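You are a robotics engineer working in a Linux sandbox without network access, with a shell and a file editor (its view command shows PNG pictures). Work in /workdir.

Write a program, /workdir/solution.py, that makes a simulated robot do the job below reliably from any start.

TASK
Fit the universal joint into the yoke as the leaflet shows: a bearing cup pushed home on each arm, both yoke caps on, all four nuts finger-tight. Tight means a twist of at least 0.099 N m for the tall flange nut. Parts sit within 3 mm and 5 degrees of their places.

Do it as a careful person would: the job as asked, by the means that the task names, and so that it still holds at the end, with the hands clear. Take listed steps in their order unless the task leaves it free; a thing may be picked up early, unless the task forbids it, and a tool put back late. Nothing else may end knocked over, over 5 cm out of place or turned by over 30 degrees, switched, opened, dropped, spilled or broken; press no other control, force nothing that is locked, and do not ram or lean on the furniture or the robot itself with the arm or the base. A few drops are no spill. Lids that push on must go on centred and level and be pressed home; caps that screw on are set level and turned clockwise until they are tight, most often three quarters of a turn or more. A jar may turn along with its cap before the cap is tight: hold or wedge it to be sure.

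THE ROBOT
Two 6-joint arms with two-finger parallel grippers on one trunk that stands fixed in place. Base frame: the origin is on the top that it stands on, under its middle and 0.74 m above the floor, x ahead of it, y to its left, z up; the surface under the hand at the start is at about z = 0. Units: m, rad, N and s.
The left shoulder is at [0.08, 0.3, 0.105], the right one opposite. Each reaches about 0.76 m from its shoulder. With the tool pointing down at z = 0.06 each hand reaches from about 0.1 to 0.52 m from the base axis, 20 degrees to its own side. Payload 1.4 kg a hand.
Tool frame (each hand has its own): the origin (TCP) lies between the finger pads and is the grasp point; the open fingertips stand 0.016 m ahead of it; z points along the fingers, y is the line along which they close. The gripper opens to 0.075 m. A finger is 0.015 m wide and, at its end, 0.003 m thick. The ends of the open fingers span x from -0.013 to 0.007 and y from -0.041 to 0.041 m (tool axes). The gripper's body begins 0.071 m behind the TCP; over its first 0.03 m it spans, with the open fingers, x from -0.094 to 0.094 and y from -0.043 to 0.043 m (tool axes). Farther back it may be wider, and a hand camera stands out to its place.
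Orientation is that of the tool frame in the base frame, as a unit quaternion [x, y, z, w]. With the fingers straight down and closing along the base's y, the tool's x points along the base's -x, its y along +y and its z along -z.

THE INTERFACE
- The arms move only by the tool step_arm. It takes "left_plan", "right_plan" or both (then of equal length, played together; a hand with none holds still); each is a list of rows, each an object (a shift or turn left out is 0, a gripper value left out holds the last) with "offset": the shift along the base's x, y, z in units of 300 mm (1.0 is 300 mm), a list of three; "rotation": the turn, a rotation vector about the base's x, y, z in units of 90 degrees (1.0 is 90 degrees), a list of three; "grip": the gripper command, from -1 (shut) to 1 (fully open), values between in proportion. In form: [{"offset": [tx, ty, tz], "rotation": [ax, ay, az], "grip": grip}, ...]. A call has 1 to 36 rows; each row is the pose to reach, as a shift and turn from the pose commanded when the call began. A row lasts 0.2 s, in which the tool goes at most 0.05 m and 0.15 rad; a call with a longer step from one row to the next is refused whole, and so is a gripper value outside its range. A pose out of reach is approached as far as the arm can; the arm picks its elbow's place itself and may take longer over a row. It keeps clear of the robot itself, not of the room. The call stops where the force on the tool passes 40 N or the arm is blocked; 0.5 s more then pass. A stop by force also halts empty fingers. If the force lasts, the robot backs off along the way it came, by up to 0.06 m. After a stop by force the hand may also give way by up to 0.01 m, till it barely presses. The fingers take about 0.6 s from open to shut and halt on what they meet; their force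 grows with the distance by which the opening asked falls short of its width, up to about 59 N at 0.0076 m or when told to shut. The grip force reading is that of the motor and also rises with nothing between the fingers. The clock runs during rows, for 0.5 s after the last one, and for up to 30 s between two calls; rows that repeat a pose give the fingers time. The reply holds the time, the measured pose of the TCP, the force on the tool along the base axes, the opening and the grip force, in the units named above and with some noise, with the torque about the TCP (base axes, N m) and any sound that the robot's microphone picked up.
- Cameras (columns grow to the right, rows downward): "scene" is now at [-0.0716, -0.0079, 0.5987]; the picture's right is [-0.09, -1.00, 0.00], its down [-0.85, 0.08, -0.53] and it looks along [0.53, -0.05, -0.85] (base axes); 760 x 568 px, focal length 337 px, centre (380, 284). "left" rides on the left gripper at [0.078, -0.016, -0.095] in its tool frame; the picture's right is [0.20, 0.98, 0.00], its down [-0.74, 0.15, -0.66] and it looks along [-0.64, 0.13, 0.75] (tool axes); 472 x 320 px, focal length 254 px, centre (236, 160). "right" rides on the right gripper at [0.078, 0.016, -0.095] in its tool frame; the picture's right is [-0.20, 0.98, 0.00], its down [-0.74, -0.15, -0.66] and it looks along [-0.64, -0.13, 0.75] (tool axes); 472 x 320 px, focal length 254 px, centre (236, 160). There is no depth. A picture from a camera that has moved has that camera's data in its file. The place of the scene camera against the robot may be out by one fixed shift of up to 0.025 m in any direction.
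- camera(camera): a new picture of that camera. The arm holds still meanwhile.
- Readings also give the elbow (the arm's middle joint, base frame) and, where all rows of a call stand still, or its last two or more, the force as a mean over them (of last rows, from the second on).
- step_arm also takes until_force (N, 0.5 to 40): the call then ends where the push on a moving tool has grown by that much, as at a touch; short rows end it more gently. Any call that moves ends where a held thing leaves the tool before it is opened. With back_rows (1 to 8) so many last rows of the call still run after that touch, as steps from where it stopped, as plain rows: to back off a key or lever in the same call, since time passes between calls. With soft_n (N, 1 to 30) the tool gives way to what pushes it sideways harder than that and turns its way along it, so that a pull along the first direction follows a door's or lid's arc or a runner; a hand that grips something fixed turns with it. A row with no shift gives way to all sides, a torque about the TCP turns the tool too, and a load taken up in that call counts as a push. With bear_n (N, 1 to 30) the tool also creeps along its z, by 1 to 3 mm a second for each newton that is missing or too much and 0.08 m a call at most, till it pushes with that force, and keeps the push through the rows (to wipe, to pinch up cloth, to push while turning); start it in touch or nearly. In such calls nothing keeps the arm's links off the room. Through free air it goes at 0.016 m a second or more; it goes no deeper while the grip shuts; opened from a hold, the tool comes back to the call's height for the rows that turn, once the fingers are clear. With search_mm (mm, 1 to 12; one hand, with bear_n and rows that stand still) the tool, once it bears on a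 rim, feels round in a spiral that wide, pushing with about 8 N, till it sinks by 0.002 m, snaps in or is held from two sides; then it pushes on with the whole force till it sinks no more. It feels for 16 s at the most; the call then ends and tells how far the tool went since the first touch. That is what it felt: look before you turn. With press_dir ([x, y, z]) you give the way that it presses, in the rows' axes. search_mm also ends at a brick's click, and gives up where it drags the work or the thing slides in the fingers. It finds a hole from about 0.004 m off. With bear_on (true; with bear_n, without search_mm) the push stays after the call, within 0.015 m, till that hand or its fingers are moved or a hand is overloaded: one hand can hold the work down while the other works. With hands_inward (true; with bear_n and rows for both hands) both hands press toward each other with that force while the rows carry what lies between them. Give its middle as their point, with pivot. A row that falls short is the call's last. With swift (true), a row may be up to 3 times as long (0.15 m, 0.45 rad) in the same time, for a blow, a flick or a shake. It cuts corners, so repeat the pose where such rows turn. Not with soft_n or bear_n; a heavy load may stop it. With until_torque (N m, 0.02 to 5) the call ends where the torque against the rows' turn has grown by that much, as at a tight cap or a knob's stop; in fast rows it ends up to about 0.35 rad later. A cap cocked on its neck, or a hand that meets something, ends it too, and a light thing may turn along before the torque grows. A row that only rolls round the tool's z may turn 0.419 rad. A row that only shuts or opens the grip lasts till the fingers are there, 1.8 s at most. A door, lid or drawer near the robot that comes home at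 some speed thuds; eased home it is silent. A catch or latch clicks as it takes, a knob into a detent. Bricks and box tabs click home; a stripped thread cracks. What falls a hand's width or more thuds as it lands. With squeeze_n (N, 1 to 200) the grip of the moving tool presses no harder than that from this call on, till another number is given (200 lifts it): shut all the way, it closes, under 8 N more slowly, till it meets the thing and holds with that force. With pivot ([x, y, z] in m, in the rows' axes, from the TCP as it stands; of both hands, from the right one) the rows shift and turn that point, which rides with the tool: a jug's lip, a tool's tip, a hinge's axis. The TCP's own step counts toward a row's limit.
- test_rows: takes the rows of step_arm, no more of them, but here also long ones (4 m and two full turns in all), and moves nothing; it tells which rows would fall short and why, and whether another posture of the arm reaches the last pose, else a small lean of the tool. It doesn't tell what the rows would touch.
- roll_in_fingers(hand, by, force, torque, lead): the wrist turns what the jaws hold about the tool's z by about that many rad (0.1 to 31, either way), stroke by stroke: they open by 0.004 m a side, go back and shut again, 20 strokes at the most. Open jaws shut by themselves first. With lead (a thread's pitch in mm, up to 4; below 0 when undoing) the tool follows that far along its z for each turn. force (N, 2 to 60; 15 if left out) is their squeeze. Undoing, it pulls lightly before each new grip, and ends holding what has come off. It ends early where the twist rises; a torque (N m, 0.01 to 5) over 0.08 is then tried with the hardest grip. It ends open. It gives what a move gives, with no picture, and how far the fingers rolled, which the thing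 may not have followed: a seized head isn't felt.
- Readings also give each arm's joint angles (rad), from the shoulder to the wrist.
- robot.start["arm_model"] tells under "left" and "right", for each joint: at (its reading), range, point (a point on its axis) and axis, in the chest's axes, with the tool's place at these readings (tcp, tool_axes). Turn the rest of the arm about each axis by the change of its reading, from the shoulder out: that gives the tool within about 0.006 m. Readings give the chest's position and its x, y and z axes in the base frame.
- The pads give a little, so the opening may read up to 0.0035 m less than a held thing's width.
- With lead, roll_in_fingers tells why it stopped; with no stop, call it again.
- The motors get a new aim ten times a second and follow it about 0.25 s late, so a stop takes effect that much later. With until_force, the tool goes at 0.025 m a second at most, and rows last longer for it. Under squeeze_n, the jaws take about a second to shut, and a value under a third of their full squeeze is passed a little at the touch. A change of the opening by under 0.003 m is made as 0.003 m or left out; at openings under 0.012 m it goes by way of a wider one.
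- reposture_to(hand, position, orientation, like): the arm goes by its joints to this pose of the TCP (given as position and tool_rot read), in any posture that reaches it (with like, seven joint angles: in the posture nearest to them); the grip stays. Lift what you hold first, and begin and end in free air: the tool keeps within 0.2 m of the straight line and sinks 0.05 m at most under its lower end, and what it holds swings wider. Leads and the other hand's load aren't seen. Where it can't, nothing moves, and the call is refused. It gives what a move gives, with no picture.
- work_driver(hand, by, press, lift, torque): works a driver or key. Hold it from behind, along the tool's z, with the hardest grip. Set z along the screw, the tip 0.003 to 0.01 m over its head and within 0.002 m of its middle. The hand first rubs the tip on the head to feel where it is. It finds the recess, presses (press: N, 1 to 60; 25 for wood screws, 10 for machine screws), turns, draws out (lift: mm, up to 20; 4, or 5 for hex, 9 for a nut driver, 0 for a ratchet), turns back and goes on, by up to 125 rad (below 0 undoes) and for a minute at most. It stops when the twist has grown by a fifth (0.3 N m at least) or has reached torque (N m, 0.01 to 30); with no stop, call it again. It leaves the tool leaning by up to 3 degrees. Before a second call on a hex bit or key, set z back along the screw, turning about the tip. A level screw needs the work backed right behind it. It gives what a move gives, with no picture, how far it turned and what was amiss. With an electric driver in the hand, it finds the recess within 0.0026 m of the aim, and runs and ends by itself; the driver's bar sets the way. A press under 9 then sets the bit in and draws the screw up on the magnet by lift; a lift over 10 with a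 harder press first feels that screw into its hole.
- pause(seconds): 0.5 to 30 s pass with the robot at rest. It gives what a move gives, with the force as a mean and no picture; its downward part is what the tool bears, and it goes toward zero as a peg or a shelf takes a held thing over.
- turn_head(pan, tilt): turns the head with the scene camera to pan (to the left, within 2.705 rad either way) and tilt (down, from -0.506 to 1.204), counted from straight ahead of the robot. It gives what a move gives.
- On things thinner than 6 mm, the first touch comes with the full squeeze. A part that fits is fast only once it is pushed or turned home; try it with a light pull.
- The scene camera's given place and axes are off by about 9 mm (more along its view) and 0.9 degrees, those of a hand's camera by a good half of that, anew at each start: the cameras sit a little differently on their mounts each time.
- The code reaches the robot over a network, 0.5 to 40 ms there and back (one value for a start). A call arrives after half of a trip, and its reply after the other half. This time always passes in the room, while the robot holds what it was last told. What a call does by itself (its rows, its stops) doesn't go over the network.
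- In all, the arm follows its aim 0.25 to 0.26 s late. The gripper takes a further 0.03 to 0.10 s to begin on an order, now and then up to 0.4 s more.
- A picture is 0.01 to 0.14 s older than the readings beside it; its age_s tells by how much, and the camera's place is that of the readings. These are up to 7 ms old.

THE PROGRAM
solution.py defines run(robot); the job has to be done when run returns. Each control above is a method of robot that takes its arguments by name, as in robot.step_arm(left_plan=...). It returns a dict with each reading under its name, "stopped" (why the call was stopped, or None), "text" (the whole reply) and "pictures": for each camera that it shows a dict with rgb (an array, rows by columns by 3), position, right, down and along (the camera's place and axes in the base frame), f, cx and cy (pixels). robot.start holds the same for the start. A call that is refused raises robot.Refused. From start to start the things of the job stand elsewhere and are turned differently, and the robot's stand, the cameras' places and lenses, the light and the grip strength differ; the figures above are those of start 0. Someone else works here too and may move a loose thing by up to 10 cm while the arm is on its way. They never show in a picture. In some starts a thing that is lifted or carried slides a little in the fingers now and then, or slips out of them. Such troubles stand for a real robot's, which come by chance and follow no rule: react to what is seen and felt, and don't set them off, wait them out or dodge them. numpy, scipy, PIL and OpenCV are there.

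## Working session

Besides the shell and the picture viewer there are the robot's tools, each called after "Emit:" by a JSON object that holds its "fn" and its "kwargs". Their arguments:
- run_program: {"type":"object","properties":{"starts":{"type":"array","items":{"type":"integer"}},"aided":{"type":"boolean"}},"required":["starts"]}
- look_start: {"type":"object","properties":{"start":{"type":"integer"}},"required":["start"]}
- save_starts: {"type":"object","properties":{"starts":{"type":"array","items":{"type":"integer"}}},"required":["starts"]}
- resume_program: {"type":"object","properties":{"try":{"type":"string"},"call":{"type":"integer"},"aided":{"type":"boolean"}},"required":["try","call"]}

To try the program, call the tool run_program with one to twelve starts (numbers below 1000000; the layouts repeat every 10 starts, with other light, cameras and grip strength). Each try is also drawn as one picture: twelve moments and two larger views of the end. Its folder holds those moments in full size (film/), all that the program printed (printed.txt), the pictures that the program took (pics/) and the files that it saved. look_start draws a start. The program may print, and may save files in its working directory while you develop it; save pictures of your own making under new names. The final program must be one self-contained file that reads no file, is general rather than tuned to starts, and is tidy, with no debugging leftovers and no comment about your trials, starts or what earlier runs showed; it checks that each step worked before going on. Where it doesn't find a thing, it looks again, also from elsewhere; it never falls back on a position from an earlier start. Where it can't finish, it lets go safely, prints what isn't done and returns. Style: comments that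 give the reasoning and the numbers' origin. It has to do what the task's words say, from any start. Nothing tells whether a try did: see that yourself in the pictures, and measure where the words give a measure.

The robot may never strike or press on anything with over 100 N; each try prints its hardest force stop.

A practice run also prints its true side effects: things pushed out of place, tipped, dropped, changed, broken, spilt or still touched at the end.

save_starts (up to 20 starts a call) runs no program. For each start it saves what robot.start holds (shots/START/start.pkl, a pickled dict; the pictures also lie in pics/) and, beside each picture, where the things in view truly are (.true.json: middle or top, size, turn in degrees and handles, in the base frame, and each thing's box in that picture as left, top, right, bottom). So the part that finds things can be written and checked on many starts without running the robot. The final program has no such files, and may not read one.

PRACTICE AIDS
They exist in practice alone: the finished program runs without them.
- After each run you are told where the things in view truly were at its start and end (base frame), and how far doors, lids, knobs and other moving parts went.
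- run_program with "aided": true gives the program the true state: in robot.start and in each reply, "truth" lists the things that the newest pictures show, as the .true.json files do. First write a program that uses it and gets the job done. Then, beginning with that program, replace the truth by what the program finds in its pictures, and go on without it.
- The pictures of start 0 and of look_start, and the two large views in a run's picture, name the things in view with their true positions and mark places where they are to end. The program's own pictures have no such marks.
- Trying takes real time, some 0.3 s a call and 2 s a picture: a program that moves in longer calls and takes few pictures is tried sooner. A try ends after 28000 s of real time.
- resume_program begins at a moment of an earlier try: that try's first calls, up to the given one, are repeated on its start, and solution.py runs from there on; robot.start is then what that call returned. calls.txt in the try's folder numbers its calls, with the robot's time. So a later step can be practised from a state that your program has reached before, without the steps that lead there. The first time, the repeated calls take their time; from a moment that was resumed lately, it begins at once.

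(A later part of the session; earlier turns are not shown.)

```bash
cd /workdir && cat src/scout.py src/dbg.py src/draw.py
```

```text
# ---------------------------------------------------------------- finding things

SEARCH_RADIUS = 0.55        # round the yoke; what lies farther off belongs to the next work place


class Scout:
    """Finds things: first from the head, then from close by with a hand's camera."""

    def __init__(self, robot):
        self.link = Link(robot)
        self.hands = [Hand(self.link, side) for side in ("right", "left")]
        self.busy = None            # the hand that is not parked
        self.errand = None          # that hand, and the pose it was last sent to
        self.held = None            # the part in it; its place is the part's pose in the tool's frame
        self.visits = []            # (point, camera's place) of the close pictures of this search
        self.head_error, self.bench, self.room = np.eye(4), None, None

    # ---- from the head

    def head_picture(self, pan):
        self.link.do("turn_head", pan=pan, tilt=1.1)
        return Picture(self.link.do("camera", camera="scene")["pictures"]["scene"])

    def survey(self):
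        """Find the yoke, take it to stand level on the bench, and map what is round it."""
        start = self.link.now["pictures"]
        pictures = [Picture(start["scene"]), self.head_picture(0.6), self.head_picture(-0.9)]
        for picture in pictures + [Picture(start[hand.side]) for hand in self.hands]:
            seen = find_yoke(picture)
            if seen is not None:
                break
        else:
            raise Trouble("the yoke is nowhere to be seen")
        yoke = lying_at(seen[:3, 3] * [1, 1, 0], heading(seen[:3, 0]))
        if picture in pictures:
            self.head_error = inverse(picture.told) @ yoke @ inverse(seen) @ picture.told
        self.bench = Bench(yoke)
        self.room = Room(self.hands, self.bench)
        pictures = [self.levelled(picture) for picture in pictures]
        self.bench.find_leaflet(pictures, self.room.outline())
        self.bench.find_walls(pictures, self.room.outline())
        for picture in pictures[::-1]:
            self.bench.chart(picture)
        for hand in self.hands:
            hand.home = self.room.waiting_posture(hand)
            if size(hand.home - hand.motors) > DEG:
                hand.run([hand.home] * 2)

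    def levelled(self, picture):
        """A head picture with its camera put where the yoke shows it to be."""
        yoke, picture.camera = self.bench.yoke, picture.told @ self.head_error
        match = picture.fit(single(YOKE), yoke, yoke, belief([8, 8, 3], [0.2, 0.2, 1]), self.bench.assembly()[1:],
                            reaches=(8, 6, 4, 3, 2, 2))
        if match.share > 0.45:
            picture.camera = yoke @ inverse(match.place) @ picture.camera
        return picture

    def rescan(self, point):
        self.bench.chart(self.levelled(self.head_picture(float(np.clip(heading(point + 0.2 * EX), -1.2, 1.2)))))

    # ---- getting about

    def load(self):
        return self.held and (self.held.kind.shape, self.held.place)

    def carried(self, picture):
        return [(self.held.kind.shape, picture.tool @ self.held.place)] if self.held else []

    def park(self):
        if self.busy:
            self.room.travel(self.busy, self.busy.from_motors(self.busy.home), OPENING)
        self.busy = None

    def go(self, hand, tool, width=None):
        if hand is not self.busy:
            self.park()
        self.busy, self.errand, hand.play = hand, (hand, tool), np.zeros(6)
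        joints = hand.chain.solve(tool)
        if hand.margin(joints) < 0:
            raise Trouble("the place is out of reach")
        self.room.travel(hand, joints, width, self.load())

    def views(self, hand, point, *distances, without=None):
        """Poses to look at a point from, their costs, and where the camera is in each."""
        tools, costs = self.room.views(hand, point, *distances)
        eyes = (tools @ hand.mount)[:, :3, 3]
        for shape, place in self.bench.assembly(without) + self.bench.leaflet:
            costs += 3 * shape.hides(carry(inverse(place), point), carry(inverse(place), eyes), 0.002)
        way = np.abs(hand.chain.solve(tools) - hand.joints) @ [0.2, 0.1, 0.1, 0.1, 0.1, 0.15]
        return tools, costs + way + 0.5 * (hand is not self.busy) + 0.7 * (not hand.calibrated), eyes

    def calibrate(self, hand):
        """Sight the yoke from postures as unlike as may be, and fit the arm's errors to that."""
        yoke, tried, sightings, pictures = self.bench.yoke, [], [], []
        other = self.hands[hand is self.hands[0]]
        while len(sightings) < 6 and len(tried) < 12:
            tools, costs, _ = self.views(hand, carry(yoke, 0.04 * EZ), (0.22, 0.26, 0.3))
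            if not len(tools):
                break
            joints = hand.chain.solve(tools)
            if tried:
                apart = np.linalg.norm((joints[:, None] - tried) * [2, 1, 1, 1, 1, 0.3], axis=-1)
                costs = 0.4 * costs - apart.min(1)
            tried.append(joints[costs.argmin()])
            self.go(hand, tools[costs.argmin()], OPENING)
            picture = hand.look(mend_mount=len(tried) < 4)
            match = sight_yoke(picture, yoke, self.bench.assembly()[1:], rough=len(sightings) < 3)
            if match.share > 0.5:
                sightings.append((picture.motors, inverse(picture.camera) @ match.place))
                picture.camera = yoke @ inverse(sightings[-1][1])
                pictures.append(picture)
                misses = hand.calibrate(yoke, sightings, other if other.calibrated else None)
        if len(sightings) < 3 or np.median(misses) > 2 * MM:
            raise Trouble(f"the {hand.side} hand gets no clear sight of the yoke")
        hand.calibrated = True
        if not other.calibrated:
            other.chain.base = other.told_base + hand.chain.base - hand.told_base
        for picture in pictures:
            self.bench.chart(picture)

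    def look(self, hand):
        """A hand's picture, tied to the yoke where enough of that shows from close by. Wrong fits stay under 0.6."""
        picture, yoke = hand.look(), self.bench.yoke
        picture.tied = False
        if size(picture.camera[:3, 3] - yoke[:3, 3]) < 0.33:
            expected = picture.tool @ inverse(hand.chain.tool(hand.joints - hand.play)) @ yoke      # by the motors alone
            match = sight_yoke(picture, expected, self.bench.assembly()[1:] + self.carried(picture))
            picture.tied = match.share > 0.62 and match.count > 40
            if picture.tied:
                hand.correct(picture, yoke, match.place)
        return picture

    def visit(self, point, without=None, across=None):
        """A close picture of a point from a side that is new, and across a direction; None if no hand gets there."""
        options = []
        for hand in self.hands:
            tools, costs, eyes = self.views(hand, point, without=without)
            for before, eye in self.visits:
                costs += 2 * (size(before - point) < 0.04) * np.exp(-((eyes - eye) ** 2).sum(1) / 0.1 ** 2)
            if across is not None:
                costs += 3 * (unit(eyes - point) @ across) ** 2
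            options += [Choice(cost, hand, place=tool) for cost, tool in zip(costs, tools)]
        best = cheapest(options)
        if best.hand and not best.hand.calibrated:
            self.calibrate(best.hand)
            return self.visit(point, without, across)
        self.visits.append((point, (best.place @ best.hand.mount)[:3, 3] if best.hand else point))
        if best.hand is None:
            return None
        self.go(best.hand, best.place, OPENING)
        return self.look(best.hand)

    # ---- searching

    def doubt(self, points):
        """What speaks against looking at each point: its distance from the yoke, and earlier looks."""
        away = np.linalg.norm(points[..., :2] - self.bench.yoke[:2, 3], axis=-1)
        before = sum(np.exp(-((points - point)[..., :2] ** 2).sum(-1) / 0.03 ** 2) for point, _ in self.visits)
        return np.where(away < SEARCH_RADIUS, 1.5 * away + 1.5 * before, np.inf)

    def find(self, kind, hint):
        """A loose part of this kind. The likeliest blobs come first, then a look from the head, then what was hidden."""
        bench, self.visits = self.bench, []
        for attempt in range(30):
            known = [thing for thing in bench.loose if thing.kind is kind]
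            if known:
                return min(known, key=lambda thing: size(thing.place[:3, 3] - hint))
            if attempt % 4 == 2:
                self.rescan(hint)
            if attempt == 18:
                bench.forget(bench.yoke[:3, 3], SEARCH_RADIUS)
            glimpses = [(misfit + self.doubt(point), point) for point, misfit in bench.glimpses(kind)]
            cost, point = min(glimpses, key=lambda entry: entry[0], default=(np.inf, None))
            if cost > 1.9 + 0.1 * attempt:
                hidden = bench.hiding_places()
                if not len(hidden):
                    continue
                point = hidden[np.argmin(self.doubt(hidden) + 3 * np.linalg.norm(hidden - hint, axis=1))]
            picture = self.visit(point)
            if picture is not None:
                self.take_in(picture, point)
        raise Trouble(f"no {kind.name} is to be found")

    def take_in(self, picture, point):
        """Chart a close picture and name the blob that is nearest to the point."""
        self.bench.chart(picture)
        blobs = [middle for middle, _ in self.bench.glimpses(NUTS) if size((middle - point)[:2]) < 0.04]
        thing = self.bench.identify(picture, min(blobs, key=lambda middle: size(middle - point), default=point))
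        if thing:
            self.bench.enter(thing)


# ---- development only: logs, overlays, checkpoints
import time as _time, traceback as _tb, builtins as _bi
class _P(_pk.Pickler):
    def persistent_id(s,o):
        if o is s.robot: return ('robot',)
        if isinstance(o,type) and globals().get(o.__name__) is o and o.__module__==__name__: return ('g',o.__name__)
        if isinstance(o,(Shape,Kind)):
            for k in ('YOKE','SPIDER','CUP','CAP','NUT','CRADLE','LEAFLET','SPIDERS','CUPS','CAPS','NUTS'):
                if globals()[k] is o: return ('g',k)
            for k,v in FINGERS.items():
                if v is o: return ('f',k)
class _U(_pk.Unpickler):
    def persistent_load(s,i): return s.robot if i[0]=='robot' else globals()[i[1]] if i[0]=='g' else FINGERS[i[1]]
CALLS=[0];_F=[None];_T0=_time.time();_cur=[None]
_out=open('log.txt','w')
def log(*a): _bi.print(f'[{CALLS[0]}]',*a,file=_out,flush=True)
def print(*a): log('PRINT',*a); _bi.print(*a)
def keep(f):
    import gzip
    f.link.rgb=f.link.shot=None; pl,f.planner=f.planner,None; pics=f.link.now.pop('pictures',None); cells=f.bench.cells; f.bench.cells=None; lay=f.bench.layers; f.bench.layers=None
    with gzip.open(f'ck_{CALLS[0]:04d}.pkl','wb') as o:
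        p=_P(o);p.robot=f.link.robot;p.dump((CALLS[0],f))
    f.planner=pl; f.bench.cells=cells; f.bench.layers=lay
    if pics: f.link.now['pictures']=pics
def restore(path,robot):
    import gzip
    with gzip.open(path,'rb') as o:
        u=_U(o);u.robot=robot;CALLS[0],f=u.load()
    f.bench.cells=Bench(f.bench.yoke).cells; f.bench.refresh(); _F[0]=f
    return f
def _name(sh): return next((k for k in ('YOKE','SPIDER','CUP','CAP','NUT') if globals()[k] is sh),'fingers')
def _flush():
    c=_cur[0]
    if c is None: return
    n,pic,rgb,fits,tag=c; _cur[0]=None
    items=[(sh,pic.camera@T) for sh,(T,m) in fits.items()]
    im=draw(pic,items,2,rgb=rgb); cv2.putText(im,f'{n} {tag} '+' '.join(f'{_name(sh)[:3]}{m.share:.2f}' for sh,(T,m) in fits.items()),(3,20),0,0.8,(255,255,0),2)
    cv2.imwrite(f'd{n:04d}.jpg',im[:,:,::-1],[1,88])
_do=Link.do;_tag=['']
def _logged(self,control,**k):
    r=_do(self,control,**k);CALLS[0]+=1
    if control=='camera': self.shot=dict(r['pictures'][k['camera']]); self.rgb=self.shot['rgb']
    else:
        extra=[l for l in r['text'].split('\n') if l and not l.startswith(('left_','right_','chest','head','t:','left joints allow','right joints allow'))]
        if extra or r['stopped']: log('   ',control,r['stopped'],extra)
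    return r
Link.do=_logged
_look=Hand.look
def _look2(self,*a,**k):
    _flush(); pic=_look(self,*a,**k); _cur[0]=(CALLS[0],pic,self.link.rgb,{},self.side[0]+' '+_tag[0])
    with open(f'p{CALLS[0]:04d}.pkl','wb') as o: _pk.dump(dict(side=self.side,camera=pic.camera,tool=pic.tool,mount=self.mount,width=self.width,tint=pic.bench_tint,truth=self.link.now.get('truth'),motors=pic.motors,shot={**self.link.shot,'rgb':cv2.imencode('.png',self.link.rgb)[1]}),o)
    return pic
Hand.look=_look2
_fit=Picture.fit
def _fit2(self,pieces,start,expected,*a,**k):
    m=_fit(self,pieces,start,expected,*a,**k); c=_cur[0]
    if c and c[1] is self and len(pieces)==1:
        sh=pieces[0][0]
        if sh not in c[3] or m.share>c[3][sh][1].share: c[3][sh]=(inverse(self.camera)@m.place,m)
        if _tag[0]!='take_in' or sh is YOKE:
            e=AXIS if sh is YOKE else np.eye(4)
            if not(sh is YOKE and _tag[0]=='calibrate'): log(f'      fit {_name(sh)} {m.share:.2f} n{m.count}',g6(expected@e,m.place@e))
    return m
Picture.fit=_fit2
_LAY={0:(0.225,-0.12),1:(0.225,-0.12),2:(0.274,-0.095),3:(0.227,-0.193),4:(0.275,-0.045),5:(0.275,-0.045),7:(0.275,-0.045),8:(0.275,-0.045),6:(0.225,-0.195),9:(0.275,-0.145)}
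def _shift(f):
    y=f.bench.yoke[:2,3]; return np.r_[y-min(map(np.array,_LAY.values()),key=lambda p:size(p-y)),0]
def true_near(f,name,p):
    ts=[t for t in f.link.now.get('truth') or [] if t['name'].endswith(name)]
    if not ts: return ''
    t=min(ts,key=lambda t:size(t['centre']+_shift(f)-p))
    return f"truth {fmt((t['centre']+_shift(f)-p)*1e3,0)} y{t['yaw']} t{t['tilt']}"
def yo(T): return p6(inverse(_F[0].bench.yoke)@T)
def _d(x):
    if isinstance(x,Hand): return x.side
    if isinstance(x,Goal): return x.name
    if isinstance(x,Kind): return x.name
    if isinstance(x,Thing): return f'{x.kind.name}{p6(x.place)} '+true_near(_F[0],x.kind.name,x.place[:3,3])
    if isinstance(x,Choice): return f'Choice({x.cost:.1f} {x.hand and x.hand.side} w={x.width} short={x.short} '+(f'grasp{p6(x.grasp)}' if x.grasp is not None else '')+(f' place{p6(x.place)}' if x.place is not None else '')+')'
    if isinstance(x,np.ndarray): return p6(x) if x.shape==(4,4) else fmt(x*1e3) if x.size<=12 else 'array'
    if isinstance(x,float): return f'{x:.4f}'
    return '' if isinstance(x,(Picture,list)) or x is None else str(x)
def trace(cls,name,tag=False,after=None,before=None,args=True):
    old=getattr(cls,name)
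    def new(self,*a,**k):
        t=_time.process_time(); was=_tag[0]
        if before: before(self,*a)
        if tag: _tag[0]=name; log(f'> {name}',*map(_d,a),f't={_F[0].link.now["t"]} real={_time.time()-_T0:.0f}')
        try: r=old(self,*a,**k)
        finally: _tag[0]=was
        if not tag: log(f'   {name}',*(map(_d,a) if args else ()),'->',_d(r),f'({_time.process_time()-t:.1f}s)',after(self,r,*a) if after else '')
        elif after: log(f'< {name}',after(self,r,*a))
        return r
    setattr(cls,name,new)
def _state(h,*a): return f'at{p6(h.place)} w={h.width*1e3:.1f} g={h.reading("gripper_force")} F={h.reading("ft_force")} M={h.reading("torque")}'
def _map(f,*a): cv2.imwrite(f'm{CALLS[0]:04d}.png',mapimg(f.bench)[0:660,50:950,::-1]); return ''
for _n in ('pick','put','finish'): trace(Fitter,_n,True,before=lambda f,*a:keep(f))
for _n in ('insert','put_down','push','screw','check','visit','rescan','park'): trace(Fitter,_n,True)
trace(Fitter,'survey',True,after=lambda f,r:_map(f)+p6(f.bench.yoke)+' leaflet '+' '.join(p6(T) for _,T in f.bench.leaflet))
trace(Fitter,'take_in',True,after=_map)
trace(Fitter,'calibrate',True,after=lambda f,r,h:_map(f)+f'errors {fmt(h.errors/DEG)} base {fmt((h.chain.base-h.told_base)*1e3)} true {fmt(_shift(f)*1e3)} mount {g6(h.told_mount,h.mount)} {h.mount_share:.2f}')
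trace(Hand,'calibrate',args=False)
trace(Bench,'identify');trace(Planner,'pick');trace(Planner,'put');trace(Fitter,'find');trace(Fitter,'stroke')
trace(Fitter,'relocate',args=False,after=lambda f,r,pic,t,*a:true_near(f,t.kind.name,r[:3,3]))
trace(Fitter,'watch',args=False,after=lambda f,r,h:f'held{p6(f.held.place)} in yoke{yo(r.tool@f.held.place)} '+true_near(f,f.held.kind.name,(r.tool@f.held.place)[:3,3]))
trace(Fitter,'measure',args=False,after=lambda f,r,pic,g,*a:f'{r.share:.2f} n{r.count} in yoke{yo(r.place)} '+true_near(f,g.kind.name,r.place[:3,3]))
trace(Hand,'glide',args=False,after=lambda h,r,*a:f'miss{g6(a[-1],h.place)} '+_state(h))
trace(Hand,'open_to',after=_state);trace(Hand,'press',args=False,after=lambda h,r,*a:f'miss{g6(a[0],h.place)} '+_state(h))
trace(Room,'travel',args=False,after=lambda s,r,h,q,*a:f'{h.side} miss{g6(h.chain.tool(q),h.place)} q={fmt(h.joints/DEG,0)}')
_run0=Hand.run
def _run2(h,*a,**k):
    q=h.joints; r=_run0(h,*a,**k)
    if 'until_torque' in k: log(f'   turn {r} by {(h.joints[5]-q[5])/DEG:.0f}',_state(h))
    return r
Hand.run=_run2
_init=Fitter.__init__
def _init2(f,robot):
    if RESUME: f.__dict__.update(restore(RESUME,robot).__dict__); f.link.now.update(robot.start)
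    else: _init(f,robot)
    _F[0]=f
Fitter.__init__=_init2
_achieve=Fitter.achieve
def _achieve2(f,g):
    if f.goals.index(g)>=UNTIL: raise Trouble('enough')
    _achieve(f,g)
Fitter.achieve=_achieve2
_run=run
def run(robot):
    try: _run(robot)
    except Exception: print(_tb.format_exc())
    _flush(); log('end t',_F[0].link.now['t'],f'real {_time.time()-_T0:.0f} cpu {_time.process_time():.0f}')


import pickle as _pk
def draw(pic,items,s=3,crop=None,rgb=None):
    im=cv2.resize(np.clip(pic.smooth,0,255).astype(np.uint8) if rgb is None else rgb,None,fx=s,fy=s,interpolation=cv2.INTER_CUBIC)
    cols=[(255,0,255),(0,255,255),(255,255,0),(255,80,0),(0,255,0)]
    for k,(shape,T) in enumerate(items):
        w,q,pixels,normals=pic.trace(shape,T,items[:k]+items[k+1:])
        for p,n in zip(pixels,normals):
            t=n[::-1]*[1,-1]*0.7
            a,b=((p+0.5-t)*s-0.5)*16,((p+0.5+t)*s-0.5)*16
            cv2.line(im,tuple(int(v) for v in a),tuple(int(v) for v in b),cols[k%5],1,cv2.LINE_AA,4)
    if crop: im=im[int(crop[1]*s):int(crop[3]*s),int(crop[0]*s):int(crop[2]*s)]
    return im
SC=np.array([1e3]*3+[180/np.pi]*3)
def fmt(v,n=1): return '['+' '.join(f'{x:.{n}f}' for x in np.ravel(v))+']'
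def g6(A,B): return fmt(gap(A,B)*SC)
def p6(T): return g6(np.eye(4),T)

def mapimg(b,s=2):
    pal=np.array([(0,0,0),(40,140,60),(200,160,90),(40,60,200),(255,0,255),(255,255,0)],np.uint8)
    im=pal[b.labels];im[b.walls]=im[b.walls]//2+110
    im=cv2.resize(im,None,fx=s,fy=s,interpolation=cv2.INTER_NEAREST)
    for sh,T in b.assembly()+b.leaflet+[(t.kind.shape,t.place) for t in b.loose]:
        for c,_ in sh.pieces[:1 if sh is YOKE else 99]:
            p=((carry(T,c)[:,:2]-MAP_CORNER)/CELL+0.5)*s
            cv2.polylines(im,[cv2.convexHull(p[:,::-1].round().astype(np.int32))],True,(255,255,255),1)
    return im[::-1,::-1].copy()
```

```bash
cd /workdir && cat src/job.py
```

```text
# ---------------------------------------------------------------- the job

SQUEEZE = 35                # N to carry a part with
NUT_HOME = 91.5 * MM        # the height of a nut's middle when it is down on the cap
TIGHT = 0.15                # N m at which a stroke stops: half as much again as the task asks


def plan_of_work(yoke):
    """The leaflet's steps: the spider, the cups in the saddles, the free cups, the caps, the nuts crosswise."""
    centre = yoke @ AXIS
    yield Goal("the spider", SPIDERS, centre, EZ, lead=15, catch=2, shorts=[0])
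    for k, arm in zip((0, 2, 1, 3), ("first saddle", "second saddle", "first free arm", "second free arm")):
        seat = centre @ spin(k * 90 * DEG * EZ) @ lying_at(32.3 * MM * EX, math.pi)
        yield Goal(f"the cup of the {arm}", CUPS, seat, -EX, lead=20, catch=12, shorts=[0, 3, 6, 9])
    for side, name in ((1, "first"), (-1, "second")):
        seat = centre @ lying_at(np.array([side * STUD_X, 0, CAP_HEIGHT / 2]) * MM, math.pi / 2)
        yield Goal(f"the {name} cap", CAPS, seat, EZ, lead=35, catch=27, shorts=[0, 3, 6])
    for a, b, name in ((1, 1, "first"), (-1, -1, "second"), (1, -1, "third"), (-1, 1, "fourth")):
        seat = yoke @ pose(np.array([a * STUD_X, b * STUD_Y, STUD_TOP + 2]) * MM)      # where its thread takes
        yield Goal(f"the {name} nut", NUTS, seat, EZ, lead=8, catch=2, shorts=[0])


class Fitter(Scout):
    """Brings the parts to their places."""

    def __init__(self, robot):
        super().__init__(robot)
        self.goals, self.planner, self.hint = [], None, None

    # ---- measuring

    def seat(self, goal):
        """A cup's place follows the spider, which has a millimetre of play; in a saddle it follows half way."""
        if goal.kind is not CUPS:
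            return goal.seat
        spider = self.goals[0]
        on_arm = spider.thing.place @ inverse(spider.seat) @ goal.seat
        in_saddle = abs(goal.seat[:3, 0] @ self.bench.yoke[:3, 0]) > 0.5
        place = goal.seat[:3, 3] + (on_arm - goal.seat)[:3, 3] * [1, 1, 0] * (0.5 if in_saddle else 1.0) + 0.3 * MM * EZ
        return pose(place, goal.seat[:3, :3] if in_saddle else lying_at(place, heading(on_arm[:3, 0]))[:3, :3])

    def way_out(self, goal):
        return self.seat(goal)[:3, :3] @ goal.way_out

    def standing_out(self, goal, place):
        return float((place - self.seat(goal))[:3, 3] @ self.way_out(goal))

    def measure(self, picture, goal, distances):
        """The best match of a part that is on its way in, about so far from its seat."""
        seat, along = self.seat(goal), np.abs(goal.way_out)
        firmness = belief(0.7 + 4 * along, 1.5 + 10 * along * (goal.kind is NUTS), seat[:3, :3])
        others = self.bench.assembly(goal.thing) + self.carried(picture)
        turns = (-20, 0, 20) if goal.kind is NUTS else (0,)
        starts = [seat @ pose(goal.way_out * distance) @ spin(angle * DEG * EZ) for distance in distances for angle in turns]
        starts = [start for _, start in picture.search(single(goal.kind.shape), starts, 2, others)[:3]] or starts[:1]
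        return max((picture.fit(single(goal.kind.shape), start, start, firmness, others, reaches=(3, 2, 2)) for start in starts),
                   key=lambda match: match.share)

    def follow_spider(self, picture):
        spider = self.goals[0]
        match = picture.fit(single(SPIDER), spider.thing.place, spider.seat, belief([1, 1, 0.3], [0.5, 0.5, 3]),
                            self.bench.assembly(spider.thing) + self.carried(picture))
        if match.share > 0.45 and match.count > 50:
            spider.thing.place = match.place

    def check(self, goal):
        """Look where the part truly is; gives how far it stands out. One that is not there is to be found anew."""
        self.visits, seat = [], self.seat(goal)
        for _ in range(3):
            picture = self.visit(seat[:3, 3] + 0.012 * EZ, goal.thing, self.way_out(goal))
            if picture is None:
                break
            if goal.kind is CUPS:
                self.follow_spider(picture)
            lowest = NUT_HOME - seat[2, 3] if goal.kind is NUTS else 0
            match = self.measure(picture, goal, np.arange(lowest, goal.lead, 1.5 * MM))
            if match.share > 0.5 and match.count > 25:
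                goal.thing.place = match.place
                return self.standing_out(goal, match.place)
        self.bench.fitted.remove(goal.thing)
        goal.thing, goal.done = None, False
        self.lose_track(seat[:3, 3])
        raise Trouble(f"{goal.name} is not in its place")

    def relocate(self, picture, thing, radius):
        """A loose part's pose, if it lies within so many metres of where it was."""
        pieces, others = single(thing.kind.shape), self.bench.assembly()
        turned = [nudged(thing.place, np.r_[0, 0, 0, 0, 0, angle * DEG]) for angle in (-8, 0, 8)]
        pixels = int(radius * picture.f / size((thing.place - picture.camera)[:3, 3]))
        for _, start in picture.search(pieces, turned, pixels, others)[:1]:
            match = picture.fit(pieces, start, start, belief([5, 5, 1], [0.5, 0.5, 10]), others)
            if match.share > 0.5:
                return match.place
        self.bench.loose.remove(thing)
        self.lose_track(thing.place[:3, 3])
        self.bench.chart(picture)
        raise Trouble(f"the {thing.kind.name} is no longer where it was")

    def lose_track(self, point):
        self.hint = point * [1, 1, 0]
        self.bench.forget(point, 0.14)      # someone may have moved it by 0.1 m

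    def watch(self, hand):
        """A picture with a part in the hand: is it still there, and has it slid?"""
        picture, held = self.look(hand), self.held
        if hand.width > 0.006:
            pieces, expected, others = single(held.kind.shape), picture.tool @ held.place, self.bench.assembly()
            firmness = belief([2, 0.5, 2], [2, 6, 2], picture.tool[:3, :3])
            match = picture.fit(pieces, expected, expected, firmness, others, reaches=(5, 4, 3, 2, 2))
            if match.share < 0.6:
                starts = [nudged(expected, np.r_[picture.tool[:3, 2] * z, picture.tool[:3, 1] * angle * DEG])
                          for z in (-0.004, 0, 0.004, 0.008) for angle in range(-60, 61, 10)]
                matches = [picture.fit(pieces, start, start, firmness, others)
                           for _, start in picture.search(pieces, starts, 10, others, level=False)[:4]]
                match = max([match] + [other for other in matches if other.share > match.share + 0.08],
                            key=lambda one: one.share)
            if match.share > 0.3:
                held.place = inverse(picture.tool) @ match.place
            return picture
        self.held = None
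        self.lose_track(hand.place[:3, 3])
        raise Trouble(f"the {held.kind.name} has slipped out of the fingers")

    # ---- taking and putting

    def withdraw(self, hand, distance=0.025):
        """Out along the fingers as far as the arm lets it, and a little up."""
        place = hand.chain.tool(hand.aimed())
        for share in (1, 0.5):
            away = pose(0.003 * EZ) @ place @ pose(-share * distance * EZ)
            if hand.margin(hand.chain.solve(away)) > 0:
                hand.glide(away, pressing=True, rest=1)
                return

    def pick(self, goal):
        thing = self.find(goal.kind, self.hint)
        choice = self.planner.pick(thing)
        hand, planned = choice.hand, thing.place
        if not np.isfinite(choice.cost):
            self.bench.loose.remove(thing)
            self.lose_track(thing.place[:3, 3])
            raise Trouble(f"there is no way to take the {thing.kind.name}")
        if not hand.calibrated:
            self.planner = None
            return self.calibrate(hand)
        self.go(hand, HOVER @ thing.place @ choice.grasp, min(choice.width + SPARE, OPENING))
        place = self.relocate(self.look(hand), thing, 0.02)
        thing.place = settled(place, thing.place)
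        if size(gap(planned, place) * [1, 1, 1, 0.03, 0.03, 0.03]) > 0.008:
            return self.bench.clear_round(thing)        # the grasp is to be chosen anew
        for height in (0.012, 0, 0, 0):
            if hand.glide(pose(height * EZ) @ place @ choice.grasp, pace=0.01):
                self.withdraw(hand)
                raise Trouble("the fingers met something")
            place = self.relocate(self.look(hand), thing, 0.005)
            thing.place = settled(place, thing.place)
            if height == 0 and size(gap(place @ choice.grasp, hand.place)[:3]) < 1.0 * MM:
                break
        self.grip(hand, thing, choice.width)
        self.held = Thing(thing.kind, inverse(hand.place) @ place)
        self.held.place[1, 3] = inverse(choice.grasp)[1, 3]     # the pads have centred it
        self.bench.loose.remove(thing)
        hand.glide(HOVER @ hand.place, pace=0.008)
        self.watch(hand)

    def grip(self, hand, thing, width):
        """The pads give by 0.3 to 1 mm. A wider reading means that they hold more, such as a cup's cradle."""
        hand.open_to(0, squeeze_n=SQUEEZE)
        if not -3.5 * MM < hand.width - width < (0 if thing.kind is CUPS else 2.2 * MM):
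            hand.open_to(min(width + SPARE, OPENING))
            self.withdraw(hand)
            raise Trouble(f"the fingers did not close on the {thing.kind.name} as they should")

    def let_go(self, hand, spare):
        thing = Thing(self.held.kind, hand.place @ self.held.place)
        hand.open_to(min(hand.width + spare + MM, OPENING))
        self.held = None
        self.withdraw(hand)
        return thing

    def put(self, goal):
        hand = self.busy
        choice = self.planner.put(hand, inverse(self.held.place), hand.width + MM)
        if not np.isfinite(choice.cost):
            raise Trouble(f"there is no way to put the {goal.kind.name} in")
        if choice.short is None:
            self.put_down(hand, choice.place)
        else:
            self.insert(goal, hand, choice)

    def has_slid(self, planned):
        return size(gap(planned, self.held.place) * [1, 1, 1, 0.025, 0.025, 0.025]) > 0.003

    def put_down(self, hand, place):
        planned, shape = self.held.place, self.held.kind.shape
        self.go(hand, HOVER @ place @ inverse(planned))
        self.watch(hand)
        if self.has_slid(planned):
            return
        lowest = carry(place, shape.corners)[:, 2].min()
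        for height in (0.006, -1.5 * MM):       # a little into the bench, so that it is sure to be down
            hand.glide(pose((height - lowest) * EZ) @ place @ inverse(self.held.place), pace=0.008)
        thing = self.let_go(hand, SPARE)
        thing.place = thing.kind.at_rest(thing.place)
        self.bench.enter(thing)
        self.hint = thing.place[:3, 3]

    def insert(self, goal, hand, choice):
        """Line the part up by sight just outside its place, and move it in. If it meets a rim, try a little aside."""
        def tool(distance, aside=np.zeros(3)):
            return pose(self.way_out(goal) * distance + aside) @ self.seat(goal) @ choice.place @ inverse(self.held.place)

        def sighted():
            picture = self.watch(hand)
            if goal.kind is CUPS:
                self.follow_spider(picture)
            return picture.tool

        planned, out = self.held.place, self.way_out(goal)
        self.go(hand, tool(goal.lead + 0.008))
        sighted()
        for aside in [np.zeros(3), *circle((0, 0, 0), out, 0.8 * MM, 4)]:
            for distance in (0.003, 0, 0, 0):
                if self.has_slid(planned):
                    return
                hand.glide(tool(goal.lead + distance, aside), pace=0.008)
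                miss = gap(sighted(), tool(goal.lead, aside))
                if distance == 0 and size(np.cross(miss[:3], out)) < 0.6 * MM and size(np.cross(miss[3:], out)) < 1.5 * DEG:
                    break
            hand.glide(tool(goal.catch - 2.5 * MM, aside), pace=0.004)
            if self.standing_out(goal, sighted() @ self.held.place) < goal.catch:
                break
            hand.glide(tool(goal.lead + 0.005), pace=0.008, pressing=True)
            sighted()
        else:
            raise Trouble(f"{goal.name} does not go in")
        if choice.short + 1.5 * MM < goal.catch:
            hand.glide(tool(choice.short - MM, aside), pace=0.004, pressing=True)
        goal.thing = self.let_go(hand, SLACK)
        goal.thing.place = goal.thing.place @ inverse(choice.place)
        self.bench.fitted.append(goal.thing)

    # ---- bringing home

    def push(self, goal, force):
        """Push the part in with the tips of the shut fingers."""
        out, seat = self.way_out(goal), self.seat(goal)
        face = seat @ pose(goal.way_out * (goal.kind.shape.corners @ goal.way_out).max(),
                           turn(np.cross(goal.way_out, EX) * math.pi / 2))
        back = pose(out * (max(self.standing_out(goal, goal.thing.place), 0) + 0.005))
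        ends = face @ PUSHES.poses
        best = cheapest(Choice(cost + 0.5 * (hand is not self.busy) + 2 * (not hand.calibrated), hand, place=end)
                        for hand in self.hands
                        for cost, end in zip(self.room.risk(hand, np.array([ends, back @ ends]), 0.0, goal.thing).max(0), ends))
        hand = best.hand
        if not np.isfinite(best.cost):
            raise Trouble(f"the fingers can't get behind {goal.name}")
        if not hand.calibrated:
            return self.calibrate(hand)
        self.go(hand, pose(out * 0.004) @ back @ best.place, 0.0)
        self.look(hand)
        hand.glide(back @ best.place)
        if not hand.glide(best.place, pace=0.003, rest=0, pressing=True):
            hand.press(best.place, -out * force)
        hand.glide(back @ best.place, pace=0.005, rest=0, pressing=True)
        goal.pushes += 1
        goal.thing.place = seat

    def stroke(self, hand, nut):
        """The cost, the start and the length (rad) of the longest clear clockwise stroke from a grip on two flats."""
        upright = pose((FINGER_SKIN[0, 2] - 3.2 * MM + 1.5 * MM) * EZ, hanging(0))
        angles = np.arange(-12, 36) * 15 * DEG
        tools = np.array([nut.place @ spin(-angle * EZ) @ upright for angle in angles])
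        risks = self.room.risk(hand, tools, 0.022, nut)
        best = Choice(np.inf)
        for first in range(0, 24, 4):
            for last in range(first + 3, first + 16):
                cost = 0.3 * risks[first:last + 1].max() + 6 / (last - first)
                if cost < best.cost:
                    best = Choice(cost, hand, place=tools[first], short=angles[last] - angles[first])
        return best

    def screw(self, goal):
        """Turn the nut down stroke by stroke. It is tight when it is down and twice refuses the torque."""
        nut, refusals = goal.thing, 0
        nut.place = lying_at([*goal.seat[:2, 3], nut.place[2, 3]], heading(nut.place[:3, 0]))
        hand = min(self.hands, key=lambda hand: self.stroke(hand, nut).cost + (not hand.calibrated))
        stroke = self.stroke(hand, nut)
        if not np.isfinite(stroke.cost):
            raise Trouble(f"no hand can turn {goal.name}")
        if not hand.calibrated:
            return self.calibrate(hand)
        self.go(hand, pose(0.018 * EZ) @ stroke.place, 0.022)
        heights = []
        for count in range(24):
            picture = self.look(hand)
            match = picture.fit(single(NUT), nut.place, nut.place, belief([0.7, 0.7, 1.5], [1, 1, 10]), self.bench.assembly(nut))
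            if match.share > 0.4:
                nut.place = lying_at([*goal.seat[:2, 3], match.place[2, 3]], heading(match.place[:3, 0]))
            heights.append(nut.place[2, 3])
            if refusals >= 2 or (len(heights) > 6 and heights[-6] - heights[-1] < 1.0 * MM):
                break
            stroke = self.stroke(hand, nut)
            near_home = heights[-1] < NUT_HOME + 2 * MM
            hand.glide(stroke.place, pace=0.008)
            if count == 0:
                self.look(hand)
                hand.glide(stroke.place)
            hand.open_to(0, squeeze_n=20)
            before = hand.joints
            down = pose(-(0.8 * MM + stroke.short / (2 * math.pi) * 1.25 * MM) * EZ)
            end = down @ stroke.place @ spin(stroke.short * EZ)
            path = [hand.chain.solve(nudged(stroke.place, share * np.r_[end[:3, 3] - stroke.place[:3, 3], -stroke.short * EZ]))
                    for share in (0.25, 0.5, 0.75, 1, 1)]
            ending = hand.run(path, pressing=True, until_torque=TIGHT, swift=not near_home)
            turned = abs(hand.joints[5] - before[5])
            nut.place = lying_at(nut.place[:3, 3] - turned / (2 * math.pi) * 1.25 * MM * EZ, heading(nut.place[:3, 0]) - turned)
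            refusals = refusals + 1 if ending and "torque" in ending and (refusals == 0 or turned < 25 * DEG) else 0
            hand.open_to(0.022)
            hand.run([hand.chain.solve(self.stroke(hand, nut).place)] * 2, pressing=True, swift=True)
        self.withdraw(hand, 0.02)
        if refusals < 2 or heights[-1] > NUT_HOME + 1.3 * MM:
            raise Trouble(f"{goal.name} does not go down")

    def finish(self, goal):
        out = self.check(goal)
        if goal.kind is NUTS:
            self.screw(goal)
            goal.done = True
        elif out < 1.5 * MM and (goal.pushes or goal.kind is not CUPS):
            goal.done = True
        elif goal.pushes < 4:
            self.push(goal, 8 + 5 * goal.pushes)
        else:
            raise Trouble(f"{goal.name} does not go home")

    # ---- the whole

    def achieve(self, goal):
        """Each step goes by what is in the hand and in the yoke, so after a trouble the work goes on from there."""
        self.planner, self.hint, self.room.failures = None, self.bench.yoke[:3, 3], []
        troubles = 0
        for _ in range(60):
            try:
                if goal.done:
                    return
                if goal.thing:
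                    self.finish(goal)
                    continue
                self.planner = self.planner or Planner(self.room, goal, self.seat(goal))
                (self.put if self.held else self.pick)(goal)
            except Trouble as trouble:
                print(f"Working on {goal.name}: {trouble}.")
                troubles += 1
                if troubles > 12:
                    raise
                self.planner = None
                if self.errand:
                    self.room.failures.append(self.errand)
        raise Trouble(f"{goal.name} takes too many steps")

    def work(self):
        if self.bench is None:
            self.survey()
            self.goals = list(plan_of_work(self.bench.yoke))
        for goal in self.goals:
            self.achieve(goal)

    def leave(self):
        if self.held:
            self.let_go(self.busy, SPARE)
        self.park()


def run(robot):
    fitter = Fitter(robot)
    for part in (fitter.work, fitter.leave):
        try:
            part()
        except Trouble as trouble:
            print(f"Stopped: {trouble}.")
    missing = [goal.name for goal in fitter.goals if not goal.done] if fitter.goals else ["all of it"]
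    print("Not done: " + ", ".join(missing) + "." if missing else "The joint is fitted and the nuts are tight.")
```

View /workdir/start0/pics/000_scene.png

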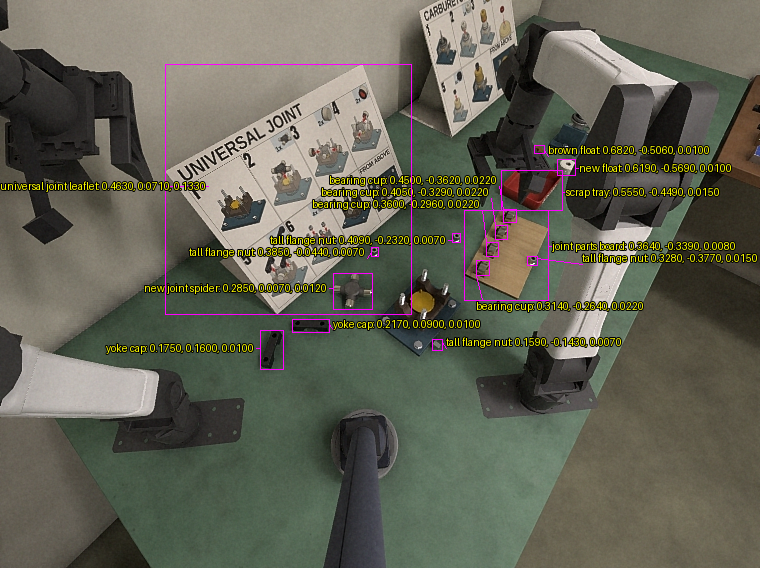

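```bash
cd /workdir && cat tools/sub.py tools/mk.sh tools/ds.py tools/raw.py tools/lib.py; ls tools runs | head -120; cat tools/t28.py
```

```text
def sub(path,*pairs):
    s=open('/workdir/src/'+path+'.py').read()
    for a,b in pairs:
        assert s.count(a)==1,(path,a,s.count(a))
        s=s.replace(a,b)
    open('/workdir/src/'+path+'.py','w').write(s)
def between(path,start,end,new):
    s=open('/workdir/src/'+path+'.py').read(); assert s.count(start)==1,(start,s.count(start))
    a=s.index(start); b=s.index(end,a+1) if end else len(s)
    open('/workdir/src/'+path+'.py','w').write(s[:a]+new+s[b:])
#!/bin/bash
# mk.sh a.py b.py ... -> solution.py
cat "$@" > /workdir/solution.py; python3 -m py_compile /workdir/solution.py
import sys,glob,cv2
sys.path.insert(0,'/workdir/tools');from sheet import sheet
# ds.py run[_start] 'lo-hi,n,...' cols scale [crop]
r=sys.argv[1].split('_'); d=glob.glob(f'/workdir/runs/{int(r[0]):03d}_start'+(r[1] if r[1:] else '*'))[0]
fs=[]
for part in sys.argv[2].split(','):
    lo,hi=(part.split('-')*2)[:2] if '-' not in part else part.split('-')
    fs+=[f for f in sorted(glob.glob(d+'/d[0-9]*.jpg')) if int(lo)<=int(f.split('/')[-1][1:5])<=int(hi)]
ims=[cv2.imread(f)[:,:,::-1] for f in fs]
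lab=None
if len(sys.argv)>5:
    c=eval(sys.argv[5]);ims=[i[c[1]:c[3],c[0]:c[2]] for i in ims];lab=[f.split('/')[-1][1:-4] for f in fs]
sheet(ims,'/workdir/v/a.png',int(sys.argv[3]),float(sys.argv[4]),lab);print(len(ims))
exec(open('/workdir/tools/lib.py').read())
# raw.py 'run:n,n;run:n' cols scale crop
ims=[];lab=[];c=eval(sys.argv[4])
for part in sys.argv[1].split(';'):
    r,ns=part.split(':'); d=rundir(r)
    for n in eval('['+ns+']'):
        p=handpic(d,n); ims.append(cv2.resize(p.rgb[c[1]:c[3],c[0]:c[2]],None,fx=float(sys.argv[3]),fy=float(sys.argv[3]),interpolation=cv2.INTER_CUBIC)); lab.append(f'{r}:{n}')
sheet(ims,'/workdir/v/a.png',int(sys.argv[2]),1,lab)
exec(open('/workdir/tools/env.py').read())
from PIL import Image
def rundir(n):
    r=str(n).split('_'); return glob.glob(f'/workdir/runs/{int(r[0]):03d}_start'+(r[1] if r[1:] else '*'))[0]
def shot(d,n,side=None):
    f=glob.glob(f'{d}/pics/{n:03d}_{side or "*"}.png')[0]; j=json.load(open(f[:-4]+'.json')); j['rgb']=np.array(Image.open(f).convert('RGB')); return j
def handpic(d,n):
    m=pickle.load(open(f'{d}/p{n:04d}.pkl','rb')); m['shot']['rgb']=cv2.imdecode(m['shot']['rgb'],1); p=Picture(m['shot'],m['tint']); p.rgb=m['shot']['rgb']; p.motors=m['motors']; p.camera=m['camera']; p.tool=m['tool']
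    p.in_front=[(FINGERS[s],inverse(m['mount'])@pose(s*m['width']/2*EY)) for s in (1,-1)]; p.meta=m; return p
import gzip
class _R: Refused=KeyError
class _U(pickle.Unpickler):
    def persistent_load(s,i): return _R() if i[0]=='robot' else globals()[i[1]] if i[0]=='g' else FINGERS[i[1]]
def ck(d,n):
    _,f=_U(gzip.open(f'{d}/ck_{n:04d}.pkl')).load(); f.bench.cells=Bench(f.bench.yoke).cells; f.bench.refresh(); return f
runs:
002_start1
003_start7
004_start7
005_start17
006_start17
008_start27
009_start9
010_start9
011_start9
012_start9
013_start9
014_start9
015_start9
016_start9
017_start9
018_start9
019_start9
020_start9
021_start9
022_start9
023_start9
024_start9
025_start9
026_start9
027_start9
028_start9
029_start9
030_start9
031_start4
031_start9
032_start4
032_start9

tools:
ba.py
c1.py
crop.py
ds.py
env.py
f1.py
f2.py
lib.py
mk.sh
p1.py
raw.py
sets.py
sheet.py
sub.py
t1.py
t10.py
t11.py
t12.py
t13.py
t14.py
t15.py
t16.py
t17.py
t18.py
t19.py
t2.py
t20.py
t21.py
t22.py
t23.py
t24.py
t25.py
t26.py
t27.py
t28.py
t29.py
t3.py
t4.py
t5.py
t6.py
t7.py
t8.py
t9.py
tri.py
x.sh
y1.py
y2.py
exec(open('/workdir/tools/lib.py').read());exec(open('/workdir/tools/sets.py').read())
ims=[];lab=[]
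for r in sys.argv[1:]:
  last=None
  for f,p in pictures(r,46):
    plain(p); yoke=f.bench.yoke
    if size(p.camera[:3,3]-yoke[:3,3])>0.33 or p.held is not None: continue
    if last is not None and size(gap(last,p.tool)[:3])<0.02: continue
    last=p.tool; cups=[(c,t) for k,c,t in loose_truth(f,p) if k is CUPS and c[2]>0.05]
    sp=f.goals[0].thing; goals=f.goals[1:5]
    there=[next((c for c,t in cups if size(c-g.seat[:3,3])<0.018),None) for g in goals]
    m=sight_yoke(p,yoke,[(SPIDER,sp.place)]+[(CUP,g.seat) for g,c in zip(goals,there) if c is not None])
    if m.share<0.6 or m.count<60: continue
    p.camera=yoke@inverse(m.place)@p.camera
    for g,c in zip(goals,there):
        ray=g.seat[:3,3]-p.camera[:3,3]
        others=[(YOKE,yoke),(SPIDER,sp.place)]+[(CUP,h.seat) for h,e in zip(goals,there) if e is not None and h is not g]
        if size(ray)>0.24 or p.visible(carry(g.seat,CUP.corners[CUP.corners@g.seat[2,:3]>0]),others).mean()<0.6: continue
        firm=belief([3,0.7,0.7],[1.5,2.5,1.5],g.seat[:3,:3])
        st=[s for _,s in p.search(single(CUP),[g.seat@pose(-d*MM*EX) for d in np.arange(0,14,1.5)],2,others)[:3]]
        if not st: continue
        b=max((p.fit(single(CUP),s,s,firm,others,reaches=(3,2,2)) for s in st),key=lambda m:m.share)
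        th=p.shows_through(CUP,b.place,others); sc=p.slide(p.template(single(CUP),b.place,others),0)[0]
        print(r,p.n,g.name[15:].ljust(16),'THERE' if c is not None else 'empty',f'along {abs(unit(ray)@g.seat[:3,0]):.2f} down {-unit(ray)[2]:.2f} share {b.share:.2f} n{b.count} through {th:.2f} score {sc:.2f} diff {b.share-th:.2f} out {-(inverse(g.seat)@b.place)[0,3]*1e3:.1f}',f'true {-carry(inverse(g.seat),c)[0]*1e3:.1f}' if c is not None else '')
```

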